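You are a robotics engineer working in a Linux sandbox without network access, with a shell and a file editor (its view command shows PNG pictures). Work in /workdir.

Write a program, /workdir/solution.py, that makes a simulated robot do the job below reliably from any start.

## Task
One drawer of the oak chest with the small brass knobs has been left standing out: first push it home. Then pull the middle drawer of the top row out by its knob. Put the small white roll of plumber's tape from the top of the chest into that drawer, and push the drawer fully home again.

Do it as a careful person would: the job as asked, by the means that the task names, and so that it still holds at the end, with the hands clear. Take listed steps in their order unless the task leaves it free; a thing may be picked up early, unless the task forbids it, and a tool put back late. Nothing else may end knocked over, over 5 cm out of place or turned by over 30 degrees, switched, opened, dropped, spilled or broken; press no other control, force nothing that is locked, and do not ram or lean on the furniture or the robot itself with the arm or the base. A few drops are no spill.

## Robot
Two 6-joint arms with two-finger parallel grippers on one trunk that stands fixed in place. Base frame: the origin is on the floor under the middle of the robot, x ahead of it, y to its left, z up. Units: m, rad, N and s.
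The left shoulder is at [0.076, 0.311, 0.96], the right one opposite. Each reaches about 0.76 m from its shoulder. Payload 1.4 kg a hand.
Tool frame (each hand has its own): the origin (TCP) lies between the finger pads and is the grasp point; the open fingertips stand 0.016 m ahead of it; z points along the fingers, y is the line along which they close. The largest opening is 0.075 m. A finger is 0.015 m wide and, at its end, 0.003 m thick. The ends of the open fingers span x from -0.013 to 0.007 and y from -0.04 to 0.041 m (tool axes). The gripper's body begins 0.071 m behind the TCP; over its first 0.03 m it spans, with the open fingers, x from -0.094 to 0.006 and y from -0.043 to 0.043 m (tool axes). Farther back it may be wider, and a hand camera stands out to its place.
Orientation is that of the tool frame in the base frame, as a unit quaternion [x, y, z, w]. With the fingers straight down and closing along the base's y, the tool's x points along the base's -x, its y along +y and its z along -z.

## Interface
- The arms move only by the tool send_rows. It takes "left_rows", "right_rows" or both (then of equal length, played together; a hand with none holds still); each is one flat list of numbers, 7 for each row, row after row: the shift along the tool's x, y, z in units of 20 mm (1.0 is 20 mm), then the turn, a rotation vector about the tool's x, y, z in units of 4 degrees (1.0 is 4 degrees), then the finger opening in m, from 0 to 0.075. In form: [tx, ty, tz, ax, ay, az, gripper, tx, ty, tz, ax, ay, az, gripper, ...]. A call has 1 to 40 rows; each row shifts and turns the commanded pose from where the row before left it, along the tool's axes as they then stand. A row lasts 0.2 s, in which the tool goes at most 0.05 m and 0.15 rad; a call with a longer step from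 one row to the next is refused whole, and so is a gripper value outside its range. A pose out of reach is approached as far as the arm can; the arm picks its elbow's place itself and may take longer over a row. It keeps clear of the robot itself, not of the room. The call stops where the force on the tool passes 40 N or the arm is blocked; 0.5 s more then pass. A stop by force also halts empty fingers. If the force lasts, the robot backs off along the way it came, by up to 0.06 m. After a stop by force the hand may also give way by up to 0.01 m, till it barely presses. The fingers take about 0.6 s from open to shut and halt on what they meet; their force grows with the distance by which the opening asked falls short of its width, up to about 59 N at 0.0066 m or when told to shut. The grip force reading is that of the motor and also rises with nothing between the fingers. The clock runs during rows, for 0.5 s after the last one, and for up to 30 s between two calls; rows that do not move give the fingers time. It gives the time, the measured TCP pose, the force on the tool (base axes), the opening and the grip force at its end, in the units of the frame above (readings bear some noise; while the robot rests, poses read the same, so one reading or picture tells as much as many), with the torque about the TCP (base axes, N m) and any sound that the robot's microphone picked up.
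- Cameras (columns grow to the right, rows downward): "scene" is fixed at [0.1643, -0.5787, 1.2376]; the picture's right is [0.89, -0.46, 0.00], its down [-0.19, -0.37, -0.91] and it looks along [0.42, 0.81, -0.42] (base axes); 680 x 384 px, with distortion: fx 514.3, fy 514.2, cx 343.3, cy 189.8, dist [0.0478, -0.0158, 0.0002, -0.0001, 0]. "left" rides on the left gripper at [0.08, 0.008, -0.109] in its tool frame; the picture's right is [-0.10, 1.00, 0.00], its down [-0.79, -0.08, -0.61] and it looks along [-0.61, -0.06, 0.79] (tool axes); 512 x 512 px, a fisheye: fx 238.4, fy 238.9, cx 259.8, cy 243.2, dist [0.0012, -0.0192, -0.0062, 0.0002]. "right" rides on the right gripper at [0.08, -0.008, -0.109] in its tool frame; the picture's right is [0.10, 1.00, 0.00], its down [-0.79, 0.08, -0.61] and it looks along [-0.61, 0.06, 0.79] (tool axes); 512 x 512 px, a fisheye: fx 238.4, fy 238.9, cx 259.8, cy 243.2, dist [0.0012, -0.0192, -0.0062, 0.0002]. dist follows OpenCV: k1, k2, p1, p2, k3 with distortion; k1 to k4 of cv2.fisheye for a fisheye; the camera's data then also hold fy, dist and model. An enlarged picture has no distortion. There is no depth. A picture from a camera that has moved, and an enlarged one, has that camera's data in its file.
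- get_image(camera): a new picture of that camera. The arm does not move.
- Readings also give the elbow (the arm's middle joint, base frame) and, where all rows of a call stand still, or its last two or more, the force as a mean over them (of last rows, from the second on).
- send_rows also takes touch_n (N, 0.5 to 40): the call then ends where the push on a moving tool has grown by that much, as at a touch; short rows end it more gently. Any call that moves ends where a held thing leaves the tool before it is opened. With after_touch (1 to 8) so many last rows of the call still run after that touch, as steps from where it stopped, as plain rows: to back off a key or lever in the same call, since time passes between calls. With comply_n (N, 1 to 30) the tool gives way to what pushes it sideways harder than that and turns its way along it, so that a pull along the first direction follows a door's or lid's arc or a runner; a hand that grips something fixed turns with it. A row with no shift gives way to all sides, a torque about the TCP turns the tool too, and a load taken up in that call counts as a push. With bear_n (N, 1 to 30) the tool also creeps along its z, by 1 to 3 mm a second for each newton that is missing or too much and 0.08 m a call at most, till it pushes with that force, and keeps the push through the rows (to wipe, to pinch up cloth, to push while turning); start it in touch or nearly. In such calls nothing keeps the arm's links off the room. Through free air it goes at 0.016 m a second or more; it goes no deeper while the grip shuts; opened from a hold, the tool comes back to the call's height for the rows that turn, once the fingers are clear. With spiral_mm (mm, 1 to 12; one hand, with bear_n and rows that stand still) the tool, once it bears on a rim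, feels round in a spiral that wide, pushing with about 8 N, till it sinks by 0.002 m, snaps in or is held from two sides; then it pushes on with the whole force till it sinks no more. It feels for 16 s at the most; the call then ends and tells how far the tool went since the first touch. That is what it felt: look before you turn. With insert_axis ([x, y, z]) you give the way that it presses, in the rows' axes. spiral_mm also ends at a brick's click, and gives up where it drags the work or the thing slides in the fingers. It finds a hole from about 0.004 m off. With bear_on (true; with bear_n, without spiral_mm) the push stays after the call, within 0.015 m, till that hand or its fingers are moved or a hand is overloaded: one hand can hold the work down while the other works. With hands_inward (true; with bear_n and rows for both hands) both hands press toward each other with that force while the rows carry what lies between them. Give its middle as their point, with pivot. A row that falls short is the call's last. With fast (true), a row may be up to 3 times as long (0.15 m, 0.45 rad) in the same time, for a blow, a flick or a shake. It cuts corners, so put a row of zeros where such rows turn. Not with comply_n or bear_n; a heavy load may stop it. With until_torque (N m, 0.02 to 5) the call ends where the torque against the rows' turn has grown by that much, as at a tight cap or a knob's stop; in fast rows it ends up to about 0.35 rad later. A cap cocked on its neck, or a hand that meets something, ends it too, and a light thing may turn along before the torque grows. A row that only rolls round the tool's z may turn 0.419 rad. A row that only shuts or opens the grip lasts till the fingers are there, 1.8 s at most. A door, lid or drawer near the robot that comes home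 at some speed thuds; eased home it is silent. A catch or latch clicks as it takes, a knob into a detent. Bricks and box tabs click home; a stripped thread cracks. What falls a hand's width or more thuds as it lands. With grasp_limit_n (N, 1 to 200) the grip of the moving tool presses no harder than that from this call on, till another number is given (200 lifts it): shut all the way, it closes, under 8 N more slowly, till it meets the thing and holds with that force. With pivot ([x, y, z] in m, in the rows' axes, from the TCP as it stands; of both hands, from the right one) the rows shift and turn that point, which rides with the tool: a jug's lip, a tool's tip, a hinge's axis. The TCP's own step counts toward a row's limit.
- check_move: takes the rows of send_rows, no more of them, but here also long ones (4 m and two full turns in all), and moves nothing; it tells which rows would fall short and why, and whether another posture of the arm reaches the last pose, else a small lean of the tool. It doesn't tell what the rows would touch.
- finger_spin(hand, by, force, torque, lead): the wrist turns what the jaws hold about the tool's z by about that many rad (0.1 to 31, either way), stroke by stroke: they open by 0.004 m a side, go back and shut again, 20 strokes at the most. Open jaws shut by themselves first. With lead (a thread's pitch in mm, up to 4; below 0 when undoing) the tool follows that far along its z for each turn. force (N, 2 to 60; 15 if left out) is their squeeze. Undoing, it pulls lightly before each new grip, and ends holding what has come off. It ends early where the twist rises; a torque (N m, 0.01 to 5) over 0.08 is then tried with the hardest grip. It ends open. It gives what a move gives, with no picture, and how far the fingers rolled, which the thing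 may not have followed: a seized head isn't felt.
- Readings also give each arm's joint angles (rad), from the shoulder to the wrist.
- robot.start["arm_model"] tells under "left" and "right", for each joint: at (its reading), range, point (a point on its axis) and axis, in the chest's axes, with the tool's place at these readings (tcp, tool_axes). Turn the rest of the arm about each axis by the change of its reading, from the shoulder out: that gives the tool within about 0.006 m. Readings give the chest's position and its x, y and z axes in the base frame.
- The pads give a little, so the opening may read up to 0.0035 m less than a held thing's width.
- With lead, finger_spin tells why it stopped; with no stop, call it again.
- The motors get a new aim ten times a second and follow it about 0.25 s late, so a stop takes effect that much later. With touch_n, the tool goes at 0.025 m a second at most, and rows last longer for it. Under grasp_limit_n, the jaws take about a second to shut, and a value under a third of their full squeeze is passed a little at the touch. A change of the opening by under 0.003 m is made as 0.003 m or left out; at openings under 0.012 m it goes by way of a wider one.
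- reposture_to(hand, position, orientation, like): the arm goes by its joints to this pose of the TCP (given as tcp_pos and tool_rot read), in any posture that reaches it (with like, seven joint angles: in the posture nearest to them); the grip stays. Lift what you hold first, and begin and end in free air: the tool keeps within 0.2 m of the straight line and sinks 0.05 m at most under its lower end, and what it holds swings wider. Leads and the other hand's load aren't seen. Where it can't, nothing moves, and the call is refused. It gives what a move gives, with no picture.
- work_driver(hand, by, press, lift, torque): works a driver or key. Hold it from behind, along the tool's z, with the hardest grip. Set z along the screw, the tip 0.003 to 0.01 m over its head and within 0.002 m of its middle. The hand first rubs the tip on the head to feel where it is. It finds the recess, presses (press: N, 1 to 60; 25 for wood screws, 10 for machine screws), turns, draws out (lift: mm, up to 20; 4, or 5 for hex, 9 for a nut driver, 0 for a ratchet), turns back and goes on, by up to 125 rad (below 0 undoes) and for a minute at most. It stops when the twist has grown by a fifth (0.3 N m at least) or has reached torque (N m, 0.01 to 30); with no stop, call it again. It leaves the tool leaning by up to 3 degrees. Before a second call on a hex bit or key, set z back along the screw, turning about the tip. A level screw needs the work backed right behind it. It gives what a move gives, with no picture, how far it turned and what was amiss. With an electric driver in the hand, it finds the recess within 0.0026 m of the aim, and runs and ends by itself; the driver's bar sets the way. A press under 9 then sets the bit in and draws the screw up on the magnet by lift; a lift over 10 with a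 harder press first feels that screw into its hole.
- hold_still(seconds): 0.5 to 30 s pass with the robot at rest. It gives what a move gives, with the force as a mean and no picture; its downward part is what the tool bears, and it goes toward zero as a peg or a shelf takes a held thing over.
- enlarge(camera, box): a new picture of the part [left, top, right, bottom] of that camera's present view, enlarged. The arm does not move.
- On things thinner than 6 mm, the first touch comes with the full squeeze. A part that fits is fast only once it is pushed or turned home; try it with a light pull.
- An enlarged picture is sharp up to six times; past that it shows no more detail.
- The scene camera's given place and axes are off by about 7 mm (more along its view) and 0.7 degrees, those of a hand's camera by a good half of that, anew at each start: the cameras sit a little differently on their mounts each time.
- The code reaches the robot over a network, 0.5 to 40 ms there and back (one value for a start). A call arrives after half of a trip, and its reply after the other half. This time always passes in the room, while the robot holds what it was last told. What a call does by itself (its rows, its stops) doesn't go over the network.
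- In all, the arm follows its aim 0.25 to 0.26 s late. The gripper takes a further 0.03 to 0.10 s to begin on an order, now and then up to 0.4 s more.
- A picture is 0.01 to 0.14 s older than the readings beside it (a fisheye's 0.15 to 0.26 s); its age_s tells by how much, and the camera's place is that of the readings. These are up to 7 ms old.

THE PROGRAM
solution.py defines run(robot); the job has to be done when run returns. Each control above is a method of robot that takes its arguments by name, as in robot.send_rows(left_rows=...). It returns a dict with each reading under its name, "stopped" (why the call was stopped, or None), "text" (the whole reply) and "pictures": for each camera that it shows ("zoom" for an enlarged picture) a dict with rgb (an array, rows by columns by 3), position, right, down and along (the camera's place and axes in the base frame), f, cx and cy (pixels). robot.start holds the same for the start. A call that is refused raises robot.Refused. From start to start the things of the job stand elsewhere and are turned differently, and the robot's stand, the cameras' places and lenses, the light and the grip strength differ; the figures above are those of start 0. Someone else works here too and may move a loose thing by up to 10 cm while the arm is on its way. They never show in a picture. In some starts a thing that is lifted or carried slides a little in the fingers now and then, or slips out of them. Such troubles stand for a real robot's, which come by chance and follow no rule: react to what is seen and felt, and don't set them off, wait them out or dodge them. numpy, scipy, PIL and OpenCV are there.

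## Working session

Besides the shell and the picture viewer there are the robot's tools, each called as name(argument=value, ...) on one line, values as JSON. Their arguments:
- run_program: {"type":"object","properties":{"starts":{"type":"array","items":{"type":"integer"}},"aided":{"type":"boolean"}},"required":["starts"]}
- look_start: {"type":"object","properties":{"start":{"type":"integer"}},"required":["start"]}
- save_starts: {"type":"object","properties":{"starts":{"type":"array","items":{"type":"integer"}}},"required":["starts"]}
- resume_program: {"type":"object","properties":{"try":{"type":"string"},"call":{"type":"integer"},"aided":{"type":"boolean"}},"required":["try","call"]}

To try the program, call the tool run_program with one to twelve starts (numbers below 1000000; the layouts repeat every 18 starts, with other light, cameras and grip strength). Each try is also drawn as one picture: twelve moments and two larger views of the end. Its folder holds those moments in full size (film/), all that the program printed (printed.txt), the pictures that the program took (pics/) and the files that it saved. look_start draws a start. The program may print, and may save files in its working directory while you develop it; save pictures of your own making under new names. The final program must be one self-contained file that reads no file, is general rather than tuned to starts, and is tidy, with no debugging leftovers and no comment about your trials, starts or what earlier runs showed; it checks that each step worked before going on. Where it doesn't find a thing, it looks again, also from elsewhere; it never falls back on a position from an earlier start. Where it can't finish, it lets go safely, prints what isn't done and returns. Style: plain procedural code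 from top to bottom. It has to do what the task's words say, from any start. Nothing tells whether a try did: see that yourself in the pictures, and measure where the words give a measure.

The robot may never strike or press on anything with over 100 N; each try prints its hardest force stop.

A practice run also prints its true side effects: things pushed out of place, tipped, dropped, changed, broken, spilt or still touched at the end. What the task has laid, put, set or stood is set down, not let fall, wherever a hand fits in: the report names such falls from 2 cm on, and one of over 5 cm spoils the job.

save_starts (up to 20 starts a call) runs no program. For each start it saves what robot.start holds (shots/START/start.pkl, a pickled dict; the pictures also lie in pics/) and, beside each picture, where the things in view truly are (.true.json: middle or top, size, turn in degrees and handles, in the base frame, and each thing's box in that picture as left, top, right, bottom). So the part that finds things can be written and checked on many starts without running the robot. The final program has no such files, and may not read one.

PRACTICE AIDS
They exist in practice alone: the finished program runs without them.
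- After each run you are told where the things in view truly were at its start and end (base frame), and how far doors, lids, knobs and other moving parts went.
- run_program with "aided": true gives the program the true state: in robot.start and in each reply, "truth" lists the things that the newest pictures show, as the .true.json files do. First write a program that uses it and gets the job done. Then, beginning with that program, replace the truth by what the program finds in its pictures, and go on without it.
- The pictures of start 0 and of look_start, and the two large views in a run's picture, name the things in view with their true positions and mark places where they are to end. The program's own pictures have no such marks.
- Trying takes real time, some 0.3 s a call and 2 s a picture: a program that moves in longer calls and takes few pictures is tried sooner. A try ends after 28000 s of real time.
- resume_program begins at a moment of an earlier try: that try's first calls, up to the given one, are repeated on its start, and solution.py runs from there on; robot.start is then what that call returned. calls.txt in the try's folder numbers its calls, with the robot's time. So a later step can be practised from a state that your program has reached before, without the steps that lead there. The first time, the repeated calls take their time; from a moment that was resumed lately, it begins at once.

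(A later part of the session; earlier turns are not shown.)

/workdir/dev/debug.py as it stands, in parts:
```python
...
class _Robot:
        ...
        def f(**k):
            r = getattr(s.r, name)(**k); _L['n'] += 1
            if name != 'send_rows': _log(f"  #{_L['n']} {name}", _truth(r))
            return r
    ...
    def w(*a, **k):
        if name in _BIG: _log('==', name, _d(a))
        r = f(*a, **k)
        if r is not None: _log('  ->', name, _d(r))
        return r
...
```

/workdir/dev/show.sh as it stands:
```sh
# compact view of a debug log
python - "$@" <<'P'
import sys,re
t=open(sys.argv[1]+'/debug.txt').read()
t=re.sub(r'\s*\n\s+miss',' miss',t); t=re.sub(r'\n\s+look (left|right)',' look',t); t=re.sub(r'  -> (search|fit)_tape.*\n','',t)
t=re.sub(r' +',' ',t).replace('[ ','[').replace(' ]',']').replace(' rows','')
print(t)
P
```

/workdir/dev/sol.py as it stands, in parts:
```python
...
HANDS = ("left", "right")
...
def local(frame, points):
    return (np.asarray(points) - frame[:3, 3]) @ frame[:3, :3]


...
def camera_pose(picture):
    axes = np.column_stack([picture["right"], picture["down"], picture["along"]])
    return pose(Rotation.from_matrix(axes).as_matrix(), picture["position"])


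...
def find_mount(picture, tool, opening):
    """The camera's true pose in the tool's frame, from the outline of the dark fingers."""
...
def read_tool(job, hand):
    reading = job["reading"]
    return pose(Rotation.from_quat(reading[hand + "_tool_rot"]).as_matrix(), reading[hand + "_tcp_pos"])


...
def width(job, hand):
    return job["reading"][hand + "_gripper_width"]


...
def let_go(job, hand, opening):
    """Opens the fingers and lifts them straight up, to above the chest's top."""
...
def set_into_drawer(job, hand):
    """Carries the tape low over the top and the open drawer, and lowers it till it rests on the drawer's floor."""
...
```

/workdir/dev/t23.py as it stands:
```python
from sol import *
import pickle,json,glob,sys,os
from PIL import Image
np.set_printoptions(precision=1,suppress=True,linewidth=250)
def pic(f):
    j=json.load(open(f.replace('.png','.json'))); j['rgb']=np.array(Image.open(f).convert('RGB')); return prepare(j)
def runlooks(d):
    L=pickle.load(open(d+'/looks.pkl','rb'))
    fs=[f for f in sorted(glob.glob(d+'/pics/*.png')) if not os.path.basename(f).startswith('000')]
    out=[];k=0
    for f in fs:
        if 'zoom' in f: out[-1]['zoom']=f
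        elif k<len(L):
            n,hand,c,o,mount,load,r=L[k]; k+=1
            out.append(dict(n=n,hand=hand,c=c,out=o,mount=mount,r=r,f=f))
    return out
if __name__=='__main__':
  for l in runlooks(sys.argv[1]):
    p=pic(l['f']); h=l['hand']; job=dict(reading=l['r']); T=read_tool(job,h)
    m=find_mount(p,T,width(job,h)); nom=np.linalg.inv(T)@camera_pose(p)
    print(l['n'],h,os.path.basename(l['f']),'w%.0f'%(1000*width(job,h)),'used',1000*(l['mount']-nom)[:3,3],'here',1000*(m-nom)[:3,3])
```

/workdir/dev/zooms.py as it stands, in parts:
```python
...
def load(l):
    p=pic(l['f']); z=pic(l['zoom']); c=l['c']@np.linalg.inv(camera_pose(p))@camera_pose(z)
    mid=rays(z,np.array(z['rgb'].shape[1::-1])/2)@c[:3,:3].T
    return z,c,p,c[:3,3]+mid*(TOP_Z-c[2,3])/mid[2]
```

```bash
cd /workdir && sh dev/show.sh runs/015_start48 | sed -n '/== put_tape_away/,/== take_tape/p' | cut -c1-250;  sh dev/show.sh runs/015_start42 | sed -n '/== put_tape_away/,/== take_tape/p' | cut -c1-250; cd dev; python - <<'P'
from t23 import *
np.set_printoptions(precision=3)
for run,ns in (('015_start48',(44,47,58,62)),('015_start42',(37,40)),('013_start12',(46,49))):
    for l in runlooks('../runs/'+run):
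        if l['n'] in ns:
            h=l['hand']; j=json.load(open(l['f'][:-3]+'json')); z=json.load(open(l['zoom'][:-3]+'json'))
            T=read_tool(dict(reading=l['r']),h)
            print(run,l['n'],l['r'][h+'_joint angles'],'cam in tool',1000*local(T,j['position']),1000*local(T,z['position']),j.get('age_s'),z.get('age_s'))
P
```

```text
== put_tape_away 
 #37 get_image look labels 8 used [0.1 -0.2 -0. -0. -0. -0.]
== travel right <[-34.1 3.6 988.] h-0 t45 r0>
 #38 68.6 r 11 <[-33.6 1.7 989.4] h-1 t44 r1> w75.0 F[1.1 1.1 -0.4] miss [0.5 -1.9 1.4 1.2 1. -1.2] slack 0.12
 #39 get_image look labels 4 used [-4.1 -0.5 -0.2 -0.1 0.2 -0.]
 -> find_tape [109. 128. 860.]
 -> plan_grasp None None
== drag_nearer [109. 128. 860.]
 -> plan_drag left <[99.7 133.4 875.4] h-120 t42 r42> [-53.5 -3.6 0.]
== travel right <[-325. -438.7 1021.] h-26 t13 r-3>
 #40 74.2 r 18 <[-322.5 -426.6 1026.7] h-27 t12 r-1> w75.0 F[-2.6 1.9 -1.5] miss [2.5 12. 5.7 2.7 -0.7 -1.1] slack 0.26
 #41 75.5 r 2 <[-325.7 -439.1 1022.] h-26 t13 r-4> w75.0 F[2.5 -1.1 2.4] miss [-0.8 -0.4 1. -0.1 0.3 0.3] slack 0.29
== travel left <[39.1 168.4 965.4] h-120 t42 r42>
 #42 81.3 l 24 <[50.2 182.1 977.9] h-121 t46 r46> w75.0 F[-5.6 0.4 -1.] miss [11.1 13.8 12.5 1.1 -5. 2.5] slack 0.25
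 #43 82.9 l 3 <[39.6 168. 966.1] h-120 t42 r42> w75.0 F[-4.1 1.1 -1.3] miss [0.5 -0.4 0.7 -0.4 -0.1 -0.2] slack 0.25
 #44 get_image look labels 0 UNUSED [0. 0. 0. 0. 0. 0.]
 #45 enlarge 
 -> sight_tape [129.1 146.3 864.8]
 #46 85.7 l 8 <[112.1 158.1 942.3] h-120 t42 r42> w75.0 F[-7.1 0. -1.2] miss [0.9 1.4 2.1 0.2 -0.1 0.1] slack 0.02
 #47 get_image look labels 0 UNUSED [0. 0. 0. 0. 0. 0.]
 #48 enlarge 
 -> sight_tape [123.7 158.3 874.1]
 #49 87.8 l 3 <[112. 157.8 939.9] h-120 t42 r42> w0.0 F[-5.3 1.3 -0.6] 
 #50 89.6 l 4 <[114.1 162.5 904.4] h-120 t41 r41> w0.0 F[9.7 -2.4 0.3] miss [-0.3 -1.1 -5.1 0. 0.6 -0.3] slack 0.11
 #51 90.7 l 1 <[114.4 164.5 908.6] h-120 t42 r42> w0.0 F[8.9 -2.4 0.] miss [-0.1 0.8 -0.9 0.1 0.1 0.1] slack 0.11
 #52 92.5 l 4 <[114.8 160.1 890.9] h-120 t43 r43> w0.0 F[2.4 0. 1.4] miss [0.4 -3.6 1.4 -0.4 -0.4 -0.5] slack 0.16
 #53 93.6 l 1 <[115. 163.1 891.] h-120 t42 r42> w0.0 F[-5.7 1.4 0.1] miss [0.6 -0.5 1.5 -0.2 -0.3 -0.1] slack 0.16
 #54 96.0 l 7 <[59.5 157. 886.2] h-120 t42 r42> w0.0 F[6. -1. -1.1] miss [-1.4 -3. -3.3 -0.1 0.4 -0.2] slack 0.26
 #55 98.1 l 6 <[58.5 157. 945.3] h-120 t42 r42> w0.0 F[0.3 1. -3.] miss [-1. 0. -1. -0.1 0.1 0.1] slack 0.26
 #56 get_image look labels 0 UNUSED [0. 0. 0. 0. 0. 0.]
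 -> find_tape [112. 146. 860.]
 -> plan_grasp None None
== drag_nearer [112. 146. 860.]
 -> plan_drag left <[102.7 151.4 875.4] h-120 t42 r42> [-56.5 4.8 0.]
== travel left <[42.1 186.4 965.4] h-120 t42 r42>
 #57 100.2 l 2 <[41.7 187.2 966.2] h-120 t42 r42> w75.0 F[3.9 -1.2 -0.3] miss [-0.4 0.8 0.8 -0.1 -0.1 0.] slack 0.22
 #58 get_image look labels 0 UNUSED [0. 0. 0. 0. 0. 0.]
 #59 enlarge 
 -> sight_tape [109.9 151.4 865.1]
 #60 102.8 l 7 <[92.1 161.4 943.7] h-120 t42 r42> w75.0 F[-7.3 2.4 -1.2] miss [0.2 -0.3 3.2 0. -0.2 -0.3] slack 0.20
 #61 104.0 l 1 <[91.6 161. 940.2] h-120 t42 r42> w75.0 F[-2.7 0.6 0.6] miss [-0.3 -0.8 -0.3 0. 0.2 -0.] slack 0.20
 #62 get_image look labels 0 UNUSED [0. 0. 0. 0. 0. 0.]
 #63 enlarge 
 -> sight_tape [108.7 151.7 867.5]
 #64 106.2 l 3 <[90.9 161.4 935.4] h-119 t42 r42> w0.0 F[2.1 -0.8 -0.2] 
 #65 107.9 l 4 <[98.8 155. 906.5] h-120 t42 r42> w0.0 F[-1.4 0.6 1.8] miss [-0.7 -2. 3.6 -0. 0.3 -0.2] slack 0.21
 #66 109.0 l 1 <[99.9 158.1 900.5] h-120 t42 r42> w0.0 F[4.3 -1.7 0.4] miss [0.5 1. -2.4 0. -0.1 -0.] slack 0.23
 #67 110.2 l 1 <[99.6 155.4 903.7] h-120 t42 r42> w0.0 F[-2.8 0.9 -1.8] miss [0.1 -1.7 0.8 0.1 -0.1 -0.1] slack 0.22
 #68 112.0 l 4 <[100.8 156.9 884.3] h-120 t42 r42> w0.0 F[1.7 -0.1 1.8] miss [1.3 -0.2 1.4 -0.2 -0.4 -0.] slack 0.24
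 #69 113.1 l 1 <[99.6 155.4 883.] h-120 t42 r42> w0.0 F[-3.9 1.9 -0.1] miss [0.1 -1.7 0.1 0.1 -0.1 -0.2] slack 0.24
 #70 115.7 l 8 <[48. 158.2 887.2] h-121 t44 r44> w0.0 F[5.9 -1.1 -0.7] miss [5.1 -3.6 4.3 -0.2 -1.7 -0.5] slack 0.25
 #71 117.8 l 6 <[46.1 158.6 941.1] h-121 t43 r43> w0.0 F[1.1 -0.2 -2.1] miss [-1.9 0.4 -6.1 0.2 1. 0.3] slack 0.26
 #72 get_image look labels 0 UNUSED [0. 0. 0. 0. 0. 0.]
 -> find_tape [73. 149. 860.]
 -> plan_release <[-63.4 24.1 768.5] h-80 t36 r10> 0.7413
 -> plan_grasp left <[66.5 150.2 877.1] h-10 t46 r0>
== take_tape left <[66.5 150.2 877.1] h-10 t46 r0> [73. 149. 860.]
== put_tape_away 
 #32 get_image look labels 11 used [0. -0. 0.1 0. 0. 0.]
== travel right <[-18.4 8.5 995.5] h-0 t40 r0>
 #33 55.8 r 10 <[-20. 8.7 995.7] h1 t40 r0> w74.9 F[-4.5 -3.9 -1.5] miss [-1.6 0.2 0.2 0. 0. 0.6] slack 0.20
 #34 get_image look labels 3 used [-0.7 1.8 -0.2 0.1 0.1 0.2]
 -> find_tape [208. -37. 860.]
 -> plan_grasp None None
== drag_nearer [208. -37. 860.]
 -> plan_drag right <[196.5 -43.6 872.9] h120 t56 r-56> [-151.7 -66.8 0.]
== travel right <[135.9 -78.6 962.9] h120 t56 r-56>
 #35 61.2 r 18 <[140.7 -78.5 972.7] h122 t61 r-61> w74.9 F[-7.2 -0.6 0.7] miss [4.8 0.1 9.8 2.7 -4.6 2.] slack 0.25
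 #36 62.6 r 2 <[136.6 -79. 961.1] h120 t56 r-56> w74.9 F[-4.8 -1.9 0.4] miss [0.7 -0.3 -1.8 -0. -0.3 -0.2] slack 0.26
 #37 get_image look labels 0 UNUSED [0. 0. 0. 0. 0. 0.]
 #38 enlarge 
 -> sight_tape [214.9 -34.9 864.5]
 #39 65.3 r 8 <[195.8 -44.9 936.] h120 t56 r-56> w74.9 F[-4.1 -1.6 0.4] miss [1. 1.6 -1.5 -0.1 0.3 -0.] slack -0.05
 #40 get_image look labels 0 UNUSED [0. 0. 0. 0. 0. 0.]
 #41 enlarge 
 -> sight_tape [217. -60.7 868.7]
 #42 67.5 r 3 <[194.7 -46.4 929.2] h119 t55 r-55> w0.0 F[0.7 0.1 -0.2] 
 #43 69.2 r 4 <[205.2 -66.9 893.5] h120 t56 r-56> w0.0 F[-1.6 -1.1 1.3] miss [-0.3 0.5 -8.1 -0.1 0.5 0.1] slack 0.03
 #44 70.4 r 1 <[203.7 -68. 891.8] h120 t55 r-55> w0.0 F[3.1 1.2 -0.8] miss [-1.8 -0.7 -9.8 -0.2 1.1 0.1] slack 0.03
 #45 71.5 r 1 <[206.1 -65.9 901.2] h120 t56 r-56> w0.0 F[10.1 3.3 -0.6] miss [0.6 1.5 -0.5 -0.1 -0.1 -0.1] slack 0.02
 #46 73.2 r 4 <[207.4 -64.4 884.2] h121 t57 r-57> w0.0 F[7.4 4. 0.9] miss [1.9 2.9 2.5 0.2 -1.3 0.5] slack 0.07
 #47 74.4 r 1 <[206.4 -67.8 884.4] h120 t56 r-56> w0.0 F[-2. 0.2 1.1] miss [0.9 -0.5 2.8 0. -0.4 -0.] slack 0.06
 #48 75.5 r 1 <[207. -65.7 884.] h120 t57 r-57> w0.0 F[-0.5 -0.3 1.9] miss [1.5 1.6 2.4 0.1 -0.8 -0.] slack 0.07
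 #49 76.6 r 1 <[207.2 -67.2 883.8] h120 t57 r-57> w0.0 F[-5. -1.4 0.1] miss [1.7 0.1 2.2 0.2 -0.7 -0.1] slack 0.06
 #50 81.8 r 21 <[45.3 -136.5 874.8] h119 t53 r-53> w0.0 F[3.5 0.7 -1.7] miss [-8.5 -2.3 -6.8 -0.7 2.9 -0.1] slack 0.21
 #51 83.9 r 6 <[46.1 -136. 941.3] h119 t54 r-54> w0.0 F[0.1 0. -1.7] miss [0.8 0.5 6.5 0.2 -0.7 0.] slack 0.21
 #52 get_image look labels 1 UNUSED [0. 0. 0. 0. 0. 0.]
 -> find_tape [142. -85. 860.]
 -> plan_release <[-71.1 -24.9 768.8] h90 t35 r0> 0.7382
 -> plan_grasp right <[134.4 -86.3 876.6] h10 t50 r0>
== take_tape right <[134.4 -86.3 876.6] h10 t50 r0> [142. -85. 860.]
015_start48 44 [0.274, 0.668, 0.0, 1.246, 0.571, 1.388, -1.806] cam in tool [  81.129    7.308 -109.619] [  81.129    7.308 -109.619] 0.198 0.198
015_start48 47 [0.264, 1.148, 0.0, 0.469, 0.873, 1.389, -1.815] cam in tool [  81.057    7.44  -109.245] [  81.057    7.44  -109.245] 0.203 0.213
015_start48 58 [0.236, 0.661, 0.0, 1.255, 0.578, 1.368, -1.836] cam in tool [  81.1      7.404 -109.617] [  81.1      7.404 -109.617] 0.217 0.193
015_start48 62 [0.265, 0.956, 0.0, 0.841, 0.695, 1.386, -1.813] cam in tool [  81.222    7.354 -109.733] [  81.222    7.354 -109.733] 0.212 0.188
015_start42 37 [0.3, 0.799, 0.0, 1.213, 0.197, 1.426, -1.799] cam in tool [  81.958   -7.131 -108.514] [  81.958   -7.131 -108.514] 0.22 0.21
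015_start42 40 [0.328, 1.304, 0.0, 0.346, 0.571, 1.443, -1.784] cam in tool [  81.885   -7.215 -108.765] [  81.885   -7.215 -108.765] 0.193 0.216
013_start12 46 [0.192, 0.7, 0.0, 1.194, 0.607, 1.569, 1.799] cam in tool [  84.008    7.264 -107.173] [  84.008    7.264 -107.173] 0.187 0.196
013_start12 49 [0.19, 1.134, 0.0, 0.508, 0.869, 1.573, 1.798] cam in tool [  83.648    7.515 -107.232] [  83.648    7.515 -107.232] 0.175 0.185
```

```bash
cd /workdir/dev && cat > t27.py <<'P'
from t23 import *
import sol
from multiprocessing import Pool
def sc(p,T,w):
    got={}; f=sol.best_shift
    def g(*a): r=f(*a); got['s']=r[1]; return r
    sol.best_shift=g; m=find_mount(p,T,w); sol.best_shift=f
    return 1000*(m-np.linalg.inv(T)@camera_pose(p))[:3,3],got['s']
def one(run):
    o=''
    L=runlooks(run)
    for h in HANDS:
        ms=[];used=None
        for l in L:
            job=dict(reading=l['r'])
            if l['hand']==h and width(job,h)>0.045:
                p=pic(l['f']); T=read_tool(job,h); ms.append(np.r_[sc(p,T,width(job,h))]); used=1000*(l['mount']-np.linalg.inv(T)@camera_pose(p))[:3,3]
                nom=np.linalg.inv(T)@camera_pose(p)
        if ms:
            p=pic(run+'/pics/000_%s.png'%h); m0,s0=sc(p,camera_pose(p)@np.linalg.inv(nom),0.0749)
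            ms=np.array(ms); med=np.median(ms[:,:3],0); o+=f'{run[-11:]} {h[0]} n{len(ms)} med {med} start-med {used-med} s{s0:.2f} best-med {ms[ms[:,3].argmax(),:3]-med} s{ms[:,3].max():.2f} worst {np.abs(ms[:,:3]-med).max(0)}\n'
    return o
with Pool(6) as P: print(''.join(P.map(one,sorted(glob.glob('../runs/01[345]_*')))))
P
nproc; time python t27.py
```

```text
2
/013_start0 r n12 med [1.8 3.  1.6] start-med [ 0.   0.2 -1.2] s0.62 best-med [ 0.3 -0.  -0.1] s0.98 worst [0.3 0.3 1.4]
/013_start1 l n17 med [-1.8 -1.8  1.8] start-med [ 0.5 -0.  -3.8] s0.71 best-med [ 0.3  0.  -3. ] s0.97 worst [13.5 15.  11.4]
/013_start1 r n4 med [ 2.7  1.2 -0.6] start-med [-0.   0.2  0.2] s0.63 best-med [0. 0. 0.] s0.84 worst [0.3 0.3 0.3]
013_start10 l n8 med [ 0.1 -1.5  4.8] start-med [ 0.1  0.6 -1.4] s0.75 best-med [ 0.8  0.  -1.5] s0.88 worst [10.1  0.6 10.2]
013_start10 r n4 med [1.4 2.1 0.1] start-med [ 0.2  0.1 -0.5] s0.73 best-med [ 0.1 -0.3 -0.1] s0.91 worst [0.1 0.3 0.8]
013_start12 l n11 med [-7.2 -2.1 -3.9] start-med [-0.5  0.1 -0.2] s0.67 best-med [0.  0.  0.6] s0.95 worst [0.3 0.6 0.9]
/013_start6 r n11 med [-1.5 -1.2 -0.3] start-med [ 0.  -0.1 -1. ] s0.62 best-med [ 0.   0.  -0.3] s0.96 worst [0.3 0.3 0.9]
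/013_start7 l n8 med [ 2.4  1.8 -3.3] start-med [-0.2  0.4  0.7] s0.78 best-med [0. 0. 0.] s0.96 worst [0.3 0.3 0.9]
/013_start7 r n2 med [-2.7  4.3  0. ] start-med [ 0.2  0.2 -0.5] s0.78 best-med [0.  0.2 0.3] s0.95 worst [0.  0.2 0.3]
014_start37 l n16 med [-11.1   2.4   3.6] start-med [ 0.1 -0.1 -0.4] s0.54 best-med [0.  0.  0.3] s0.91 worst [21.9  9.6 15.6]
014_start37 r n8 med [-2.8  2.7 -1.4] start-med [-0.1  0.5 -0.6] s0.67 best-med [-0.2  0.   0.5] s0.89 worst [ 9.1 16.5 15.5]
014_start40 r n11 med [-2.4  2.4  1.2] start-med [ 0.1  0.4 -0.1] s0.62 best-med [0.3 0.3 0. ] s0.96 worst [1.2 0.3 3.3]
014_start43 l n9 med [1.8 2.1 4.8] start-med [ 0.1 -0.3 -0.1] s0.71 best-med [0.  0.  0.6] s0.92 worst [0.3 0.3 0.6]
014_start44 r n12 med [ 0.9 -2.7  0.3] start-med [ 0.4 -0.3 -0.7] s0.71 best-med [ 0.  -0.3  0. ] s0.97 worst [0.6 0.6 1.5]
014_start47 r n12 med [ 6.   1.8 -6.2] start-med [ 0.  -0.2 -1.1] s0.68 best-med [ 0.3 -0.3  0.1] s0.95 worst [1.2 0.3 2.9]
014_start51 l n3 med [-0.3 -1.5  3. ] start-med [-0.2  0.3 -0.5] s0.62 best-med [-0.3  0.   0. ] s0.93 worst [0.3 0.3 0.3]
014_start51 r n7 med [0.3 0.3 2.7] start-med [-0.5 -0.2 -0.3] s0.57 best-med [0.3 0.  0. ] s0.94 worst [0.6 0.6 1.2]
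014_start52 l n3 med [0.6 1.8 1.2] start-med [-0.3  0.1  0.3] s0.66 best-med [ 0.3  0.  -0.3] s0.90 worst [0.6 0.3 0.6]
014_start52 r n6 med [-8.2  1.6  5.7] start-med [-0.1  0.1 -0.4] s0.70 best-med [-0.2  0.2  0. ] s0.94 worst [0.2 0.2 0.6]
014_start53 l n3 med [ 0.6 -0.6  1.5] start-med [-0.3  0.3  0.4] s0.67 best-med [ 0.   0.  -0.3] s0.95 worst [0.3 0.  0.3]
014_start53 r n7 med [ 0.  -1.2 -2.4] start-med [ 0.1 -0.1 -0.4] s0.64 best-med [0.3 0.  0.6] s0.95 worst [0.3 0.3 0.9]
015_start36 r n12 med [-6.  -4.2  0.6] start-med [ 0.4  0.4 -0.8] s0.74 best-med [ 0.   0.  -0.3] s0.95 worst [0.3 0.3 1.5]
015_start38 r n12 med [-1.5  0.   0.3] start-med [-0.   0.   0.2] s0.75 best-med [0.3 0.  0. ] s0.98 worst [0.6 0.3 1.5]
015_start39 l n11 med [ 4.8 -1.5 -8.7] start-med [ 0.  -0.   0.6] s0.84 best-med [ 0.3 -0.3  0. ] s0.97 worst [0.6 0.3 0.9]
015_start39 r n15 med [ 7.2  3.  -3.6] start-med [-1.4  0.5  4.3] s0.44 best-med [ 0.   0.3 -0.3] s0.94 worst [0.3 0.6 0.6]
015_start41 l n8 med [ 6.9  3.6 -2.7] start-med [ 0.1  0.4 -0.4] s0.70 best-med [ 0.6  0.  -0.3] s0.93 worst [0.6 0.3 1.5]
015_start41 r n2 med [-1.3 -3.3  5.1] start-med [ 0.4  0.1 -0.8] s0.61 best-med [0.4 0.  0.3] s0.96 worst [0.4 0.  0.3]
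015_start42 r n9 med [-4.5 -1.5 -2.4] start-med [-0.   0.2 -0.3] s0.63 best-med [ 0.3  0.3 -0.6] s0.92 worst [0.3 0.6 0.6]
015_start45 l n3 med [0.3 1.2 7.5] start-med [-0.4 -0.2  0.4] s0.55 best-med [0. 0. 0.] s0.93 worst [0.3 0.6 0. ]
015_start45 r n6 med [ 3.   2.7 -8.4] start-med [ 0.8  0.1 -0.9] s0.64 best-med [-0.3  0.   0. ] s0.87 worst [0.9 0.3 1.2]
015_start46 r n13 med [ 0.3 -1.2 -1.2] start-med [ 0.1 -0.5 -0.5] s0.58 best-med [0.  0.  0.3] s0.82 worst [11.7  5.1 12. ]
015_start48 l n7 med [ 2.7  1.2 -6.3] start-med [ 0.2 -0.1 -0.3] s0.67 best-med [0. 0. 0.] s0.97 worst [0.3 0.3 1.5]
015_start48 r n6 med [-4.2  3.5  4.5] start-med [ 0.1  0.1 -0.3] s0.76 best-med [ 0.  -0.2  0.3] s0.92 worst [0.3 0.4 0.9]
015_start49 r n12 med [-4.2 -4.   2.3] start-med [-0.  -0.2 -0.2] s0.62 best-med [0.  0.1 0.1] s0.95 worst [0.3 0.5 0.8]
015_start50 l n8 med [ 4.5  2.1 -8.8] start-med [-0.1 -0.2 -0.4] s0.69 best-med [0.  0.  0.4] s0.97 worst [0.6 0.3 1.4]
015_start50 r n6 med [ 3.6 -2.7  1.6] start-med [ 0.3 -0.4  0.1] s0.60 best-med [0.  0.  0.5] s0.93 worst [0.3 0.3 0.8]
015_start55 l n3 med [-1.2  4.5 -0.3] start-med [0.2 0.2 0.1] s0.84 best-med [0.  0.  0.6] s0.96 worst [0.3 0.3 0.6]
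015_start55 r n10 med [-2.7 -1.5  0.8] start-med [ 0.2  0.3 -1. ] s0.82 best-med [ 0.   0.  -0.1] s0.96 worst [13.5 10.8  7.1]
015_start65 r n11 med [-3.   0.9 -2.7] start-med [-0.2  0.1 -0.4] s0.64 best-med [ 0.3 -0.3  0. ] s0.89 worst [1.2 0.3 2.4]

real	0m17.762s
user	0m31.045s
sys	0m3.544s
```

```bash
cd /workdir && python - <<'P'
import re,glob
import numpy as np
np.set_printoptions(precision=1,suppress=True)
for d in sorted(glob.glob('runs/01[1345]_*')):
    t=open(d+'/debug.txt').read()
    m=re.search(r'== set_into_drawer.*?plan_release <\[(.*?)\].*?== let_go.*?<\[(.*?)\].*?find_tape \[(.*?)\]',t,re.S)
    if not m: continue
    seg=t[t.index('== set_into_drawer'):]; seg=seg[:seg.index('== let_go')]
    a,b,c=(np.array(x.split(),float) for x in m.groups())
    print(d,b-a+[0,0,8],'tape-tool',(c-b)[:2],sorted(set(re.findall(r' w(\S+)',seg))))
P
```

```text
runs/011_start11 [2.5 0.5 6.7] tape-tool [6.8 1.8] ['51.0']
runs/011_start13 [1.6 0.9 5. ] tape-tool [ 2.1 -2.2] ['50.4']
runs/011_start3 [-1.2 -0.4  5.1] tape-tool [4.5 2.6] ['50.6']
runs/013_start0 [ 5.6  0.2 -2.7] tape-tool [3.4 1.1] ['50.4', '50.8']
runs/013_start1 [ 0.2 -3.7 -4.4] tape-tool [9.2 0.8] ['50.9']
runs/013_start10 [ 0.   1.2 -4.7] tape-tool [3.  0.1] ['49.8', '51.0']
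runs/013_start12 [ 3.2 -3.8 -2.5] tape-tool [-0.4 -2.6] ['50.5']
runs/013_start6 [ 3.1  5.5 -2.1] tape-tool [-7.  2.] ['51.0']
runs/013_start7 [ 5.6 -5.  -6.6] tape-tool [-3.7 -2.6] ['50.3']
runs/014_start37 [-0.2 -0.1 -2.1] tape-tool [ 6.1 -0.6] ['50.9']
runs/014_start40 [ 5.5  1.7 -5.2] tape-tool [-1.2  6.3] ['50.2', '50.4']
runs/014_start43 [ 6.3 -4.1 -6.7] tape-tool [-2.7 -2.9] ['50.3', '50.5']
runs/014_start44 [ 6.9  1.9 -2.5] tape-tool [ 3.2 -0.1] ['51.1']
runs/014_start47 [ 3.9  0.1 -2.9] tape-tool [2.8 8.1] ['50.9']
runs/014_start51 [ 4.5 -2.1  0.4] tape-tool [3.4 0.4] ['49.8']
runs/014_start52 [ 2.8 -3.4 -2.9] tape-tool [ 4.1 -1.4] ['51.0']
runs/014_start53 [ 8.9 -2.9 -0.1] tape-tool [3.4 3. ] ['49.8']
runs/015_start36 [ 6.3  4.1 -4.2] tape-tool [3.1 2.2] ['49.8']
runs/015_start38 [ 0.2  2.7 -8.9] tape-tool [-0.4  2.6] ['50.6']
runs/015_start39 [-0.4  1.3 -1.5] tape-tool [0.  1.9] ['50.9']
runs/015_start41 [ 3.6 -2.3  0.5] tape-tool [-1.9 -1.9] ['49.6', '49.9']
runs/015_start45 [ 7.  -2.   0.2] tape-tool [-0.7 -3.2] ['49.7']
runs/015_start46 [ 0.   0.5 -6.2] tape-tool [-0.6  7.4] ['51.0']
runs/015_start48 [ 3.9 -5.2 -0.3] tape-tool [ 5.1 -2. ] ['50.3', '50.5']
runs/015_start49 [ 2.6  3.5 -9. ] tape-tool [ 4.4 -1.5] ['50.9']
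runs/015_start50 [ 2.2 -3.  -1.9] tape-tool [ 4.  -3.7] ['50.5']
runs/015_start55 [0.2 2.6 9.6] tape-tool [  9.7 -11.5] ['49.9', '51.1']
runs/015_start65 [ 0.7  0.7 -0.9] tape-tool [3.9 4.6] ['50.5']
```

```bash
cd /workdir && sh dev/show.sh runs/015_start55 | sed -n '/== pull_out/,/== push_home 1/p' | cut -c1-250; ls runs/015_start55/pics | grep png | tr '\n' ' '; cat runs/015_start55/printed.txt; ls runs/015_start55
```

```text
== pull_out 
 -> plan_pull right <[-29.5 -1.5 764.7] h20 t61 r-15> 0.0909
== travel right <[-81.5 -31.5 764.7] h20 t61 r-15>
 #18 40.8 r 6 <[-79.7 -29.8 769.7] h20 t62 r-15> w50.6 F[0.2 1.3 2.6] miss [1.8 1.7 5.1 0.5 -0.9 0.1] slack 0.30
 #19 41.9 r 1 <[-80. -30.8 764.4] h20 t61 r-15> w50.6 F[-2. -0.7 0.8] miss [1.5 0.7 -0.3 0.2 0. -0.2] slack 0.31
 #20 get_image look labels 10 used [0.9 2. 1.5 0.1 -0. 0.8]
 #21 43.9 r 3 <[-53.2 -16.9 765.9] h20 t61 r-15> w50.6 F[-1.6 -0.1 2.2] miss [2.3 -0.4 1.2 0.2 -0.2 -0.3] slack 0.41
 #22 45.5 r 3 <[-27.4 -2.5 764.1] h19 t62 r-15> w50.6 F[-3.6 -0.8 2.4] miss [2.1 -1. -0.5 0.2 -0.6 -0.6] slack 0.48
 #23 46.6 r 1 <[-33.1 -2.9 759.] h21 t60 r-15> w50.6 F[1.2 0.5 -2.9] miss [-3.6 -1.4 -5.6 -0.8 0.8 0.4] slack 0.50
 #24 47.7 r 1 <[-28.3 -2.5 764.1] h20 t61 r-15> w50.6 F[-0.3 0.9 -2.9] miss [1.2 -1. -0.6 0. 0.2 -0.2] slack 0.51
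 #25 get_image look labels 6 used [-0.7 1.2 0.4 -0. 0.1 0.5]
 #26 50.3 r 3 <[-28.1 -2.5 765.7] h20 t61 r-15> w23.2 F[0.1 0.5 -0.3] 
 #27 53.2 r 10 <[-116.3 -0.9 765.4] h20 t61 r-15> w23.2 F[8.6 2.3 -2.7] miss [5.7 1.7 -0.3 0.4 -0. -0.1] slack 0.30
 #28 54.6 r 2 <[-122.1 -1.3 765.2] h20 t61 r-15> w23.2 F[9.1 2.5 -2.4] miss [-0.1 1.2 -0.5 0.4 -0. 0.1] slack 0.29
 #29 55.7 r 1 <[-120.1 -2.5 765.1] h19 t61 r-15> w23.2 F[-1.3 0.8 0.1] miss [-3.1 -3.8 0.6 -0.6 -0.1 -0.4] slack 0.29
 #30 57.5 r 3 <[-120.3 -2.1 764.9] h20 t61 r-15> w50.2 F[-1.5 -0.4 1.6] 
 #31 59.6 r 6 <[-120. -1.7 826.1] h20 t61 r-14> w50.2 F[0.3 -0.2 -1.9] miss [0.3 0.4 1.2 0.3 -0.1 0.1] slack 0.28
 #32 get_image look labels 7 used [0.3 -0.9 -0. -0.2 -0.1 0.4]
 -> measure_drawer 0.0914
 -> plan_pull right <[-112.9 -0.4 768.2] h170 t45 r45> 0.1429
== travel right <[-157.9 29.6 794.2] h170 t45 r45>
 #33 67.1 r 29 <[-160.7 26. 800.4] h169 t46 r46> w50.2 F[-1.7 -3.1 1.7] miss [-2.8 -3.6 6.2 -1.1 -1. 0.2] slack 0.06
 #34 68.2 r 1 <[-157.9 30.8 793.9] h170 t45 r45> w50.2 F[-1.9 -2.9 1.7] miss [-0. 1.2 -0.3 -0.3 0.1 0.4] slack 0.06
 #35 get_image look labels 0 UNUSED [0. 0. 0. 0. 0. 0.]
 #36 70.4 r 5 <[-144.4 -2.1 766.2] h170 t46 r46> w50.2 F[-2.1 -1.5 -0.8] miss [-1.5 -1.7 -2. -0.4 0.5 -0.] slack 0.17
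 #37 72.2 r 4 <[-111.7 0. 767.1] h170 t45 r45> w50.2 F[-2.1 -3. 2.1] miss [1.2 0.5 -1.2 0. 0.1 -0.1] slack 0.12
 #38 get_image look labels 1 used [-2. 0.4 0.5 0. -0. -0.6]
 #39 74.3 r 3 <[-113.5 0.9 766.8] h169 t45 r45> w22.9 F[-2.8 -2.4 1.2] 
 #40 76.5 r 6 <[-142.8 3.1 765.7] h168 t44 r43> w22.7 F[9.2 1.4 -2.9] miss [25.1 2.2 -1.1 0.8 -4.7 2.8] slack 0.20
 #41 78.8 r 7 <[-162.5 3.1 766.1] h168 t44 r44> w22.7 F[8. -0.9 -3.3] miss [5.4 2.2 -0.7 0.6 -2.2 0.5] slack 0.24
 #42 80.2 r 2 <[-166.3 3.1 766.1] h168 t44 r44> w22.7 F[4.5 -3.9 -0.7] miss [1.7 2.2 -0.7 0.6 -0.6 -0.5] slack 0.23
 #43 81.9 r 4 <[-163.8 2.2 765.9] h168 t44 r44> w22.7 F[0. 0.7 1.8] miss [-26.5 -6.9 2.1 -2. 6.2 -2.6] slack 0.24
 #44 83.6 r 3 <[-163.5 3.6 764.8] h167 t44 r44> w49.7 F[0.7 0.3 1.9] 
 #45 85.8 r 6 <[-180. 34.6 813.] h168 t44 r44> w49.7 F[-0.2 -0.8 -1.6] miss [-3.1 1. -2. 0.2 0.7 -0.2] slack 0.05
 #46 get_image look labels 0 UNUSED [0. 0. 0. 0. 0. 0.]
== travel right <[-256.3 8.4 966.8] h-0 t30 r0>
 #47 93.2 r 30 <[-255.6 2.9 966.4] h-1 t31 r-1> w49.7 F[0.8 1.3 1.4] miss [0.8 -5.5 -0.4 -1.4 -1. -0.9] slack 0.46
 #48 94.3 r 1 <[-255.7 7.2 967.] h-0 t30 r0> w49.7 F[-0.4 -0.4 -2.3] miss [0.7 -1.2 0.2 0.1 -0.2 -0.] slack 0.48
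 #49 get_image look labels 12 used [0.6 -1.1 -1.2 -0.3 -0.4 0.1]
 -> measure_drawer 0.1403
 -> plan_pull right <[-160.3 0. 768.] h-180 t45 r45> 0.1468
== put_tape_away 
 #50 get_image look labels 13 used [-0.1 -0.1 -0.1 -0. -0.1 0.]
== travel right <[7.9 8.4 1020.8] h-0 t30 r0>
 #51 98.2 r 9 <[6.3 7.6 1025.4] h-1 t29 r0> w74.7 F[-4.7 -2.2 -2.1] miss [-1.5 -0.8 4.6 0.3 1.1 -0.7] slack 0.33
 #52 99.4 r 1 <[7.5 8.4 1018.2] h0 t30 r-0> w74.7 F[4.5 2.6 1.1] miss [-0.4 0. -2.6 -0.2 0.4 0.3] slack 0.36
 #53 get_image look labels 4 used [-0.5 0.8 -0.2 0.2 -0. -0.1]
 -> find_tape [103. 164. 860.]
 -> plan_release <[-45.4 -1.5 767.3] h-10 t36 r10> 0.3341
 -> plan_release <[-46.5 -18.7 766.9] h10 t36 r-10> 0.3646
 -> plan_grasp left <[101.7 164. 878.4] h-0 t28 r0>
== take_tape left <[101.7 164. 878.4] h-0 t28 r0> [103. 164. 860.]
== travel right <[-173.9 -330.3 1028.] h-31 t15 r-1>
 #54 105.9 r 13 <[-175.2 -330.4 1027.2] h-31 t14 r-1> w74.7 F[-1.4 2.3 -2.6] miss [-1.3 -0.2 -0.9 0.7 0.5 0.1] slack 0.26
== travel left <[31.7 164. 938.4] h-0 t28 r0>
 #55 109.9 l 15 <[32.9 166.4 939.1] h-0 t28 r0> w75.1 F[-4.6 4. -1.5] miss [1.2 2.4 0.7 0.1 -0.4 -0.2] slack 0.41
 #56 get_image look labels 0 UNUSED [0. 0. 0. 0. 0. 0.]
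 #57 enlarge 
 -> sight_tape [106.3 160.4 865.4]
 #58 112.7 l 7 <[95.9 160.5 915.6] h-1 t28 r1> w75.1 F[-12. 6.4 -3.4] miss [0.9 0.1 1.8 0.5 -0.1 -0.5] slack 0.19
 #59 get_image look labels 0 UNUSED [0. 0. 0. 0. 0. 0.]
 #60 enlarge 
 -> sight_tape [106.6 162.2 864.2]
 #61 114.5 l 3 <[107.4 160.7 904.] h0 t28 r0> w75.1 F[-7.5 3.9 -0.8] miss [2.1 -1.5 1.4 0.1 -0.1 0.1] slack 0.16
 #62 115.6 l 1 <[103.9 163.2 892.3] h-0 t27 r0> w75.1 F[7.1 -3.7 1.2] miss [-1.4 1. -10.3 0.3 1. -0.4] slack 0.19
 #63 117.0 l 2 <[105. 160.7 901.4] h-0 t28 r-0> w75.1 F[-0.2 0.8 -2.3] miss [-0.3 -1.5 -1.2 -0.1 0.2 -0.2] slack 0.18
 #64 118.1 l 1 <[106.7 162.5 902.7] h0 t28 r0> w75.1 F[4.1 -2.6 -0.5] miss [1.4 0.3 0.1 0. -0.1 0.] slack 0.18
 #65 119.8 l 4 <[104.7 160.6 885.2] h-0 t28 r-0> w75.1 F[7.6 -3.3 0.8] miss [-0.6 -1.6 2.6 -0.2 -0.1 -0.1] slack 0.22
 #66 121.0 l 1 <[106.8 162.1 883.1] h-0 t28 r-0> w75.1 F[2.9 -1.7 1.8] miss [1.5 -0.1 0.5 -0.1 -0.4 -0.1] slack 0.23
 #67 123.5 l 3 <[106.5 162.2 883.1] h-0 t28 r0> w51.1 F[-2.5 0.6 -0.2] 
 #68 125.3 l 4 <[106.1 161.9 922.2] h0 t28 r-1> w51.1 F[-7.8 4.9 -1.5] miss [0.8 -0.3 4.6 -0.5 -0.4 0.1] slack 0.14
 -> take_tape True
== set_into_drawer left
 -> plan_release <[-44.2 -18.1 767.9] h10 t36 r-10> 0.3202
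== travel left <[-44.2 -18.1 926.9] h10 t36 r-10> 0.0800
 #69 130.3 l 15 <[-44.3 -19.1 928.6] h10 t36 r-10> w51.1 F[-1.5 4.7 -1.3] miss [-0.1 -1. 1.7 -0.3 0. -0.] slack 0.27
 #70 132.0 l 4 <[-44. -17.7 888.3] h10 t36 r-10> w49.9 F[1. -1. 1.6] miss [0.2 0.4 -0.9 0.2 -0. -0.] slack 0.34
 #71 133.8 l 4 <[-44. -18.1 852.] h10 t36 r-10> w49.9 F[-0.1 -0.4 2.7] miss [0.2 0. 0.6 -0. -0.2 0.] slack 0.39
 #72 135.5 l 4 <[-44.1 -18.1 813.3] h10 t36 r-10> w49.9 F[-0.5 -0.7 2.] miss [0.1 0. -0.4 -0.1 -0.1 0.2] slack 0.42
 #73 137.3 l 4 <[-44.3 -17.1 775.7] h10 t36 r-10> w49.9 F[-0.1 0. 1.9] miss [-0.1 1. -0.2 -0. 0.1 -0.3] slack 0.45
 #74 138.8 l 3 <[-43.4 -17. 771.1] h10 t37 r-10> w49.9 F[-3. 1.3 4.6] miss [0.9 0.1 5.4 -0. -0.4 0.3] slack 0.45
 #75 140.4 l 3 <[-43.4 -17.2 769.9] h10 t37 r-10> w49.9 F[-4.1 2.9 7.4] miss [0.9 -0.1 8.8 -0.1 -0.8 0.3] slack 0.45
== let_go left 0.0600
 #76 142.1 l 3 <[-44. -15.5 769.5] h10 t37 r-10> w59.2 F[-7.4 5.4 7.5] 
 #77 143.9 l 4 <[-46.1 -13. 785.1] h10 t36 r-9> w59.9 F[-0.4 0.1 -2.7] miss [-2.1 2.5 -22. 0.8 1.4 -0.7] slack 0.44
 #78 145.8 l 5 <[-43.9 -16.1 844.9] h10 t36 r-10> w59.9 F[0.2 0.6 -2.7] miss [0.1 -0.6 0.2 -0.2 0.7 -0.6] slack 0.40
 #79 147.6 l 4 <[-43. -15. 883.3] h10 t37 r-10> w59.9 F[0.6 -0.8 -1.9] miss [1. 0.5 0.9 -0.5 -0.2 -0.2] slack 0.37
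 #80 149.3 l 4 <[-43.2 -15.9 925.1] h10 t37 r-10> w59.9 F[-2.7 3.8 -1.8] miss [0.8 -0.4 5.1 -0.2 -0.5 0.3] slack 0.30
 #81 get_image look labels 0 UNUSED [0. 0. 0. 0. 0. 0.]
 -> find_tape [-34.3 -27. 736.]
== push_home 1
000_left.png 000_right.png 000_scene.png 002_right.png 005_right.png 022_right.png 026_right.png 032_right.png 041_right.png 045_right.png 049_right.png 059_right.png 063_right.png 064_right.png 068_right.png 072_left.png 073_zoom.png 076_left.png 077_zoom.png 102_left.png 106_left.png 120_left.png calls.txt
debug.txt
film
film.png
looks.pkl
pics
printed.txt
solution.py
```

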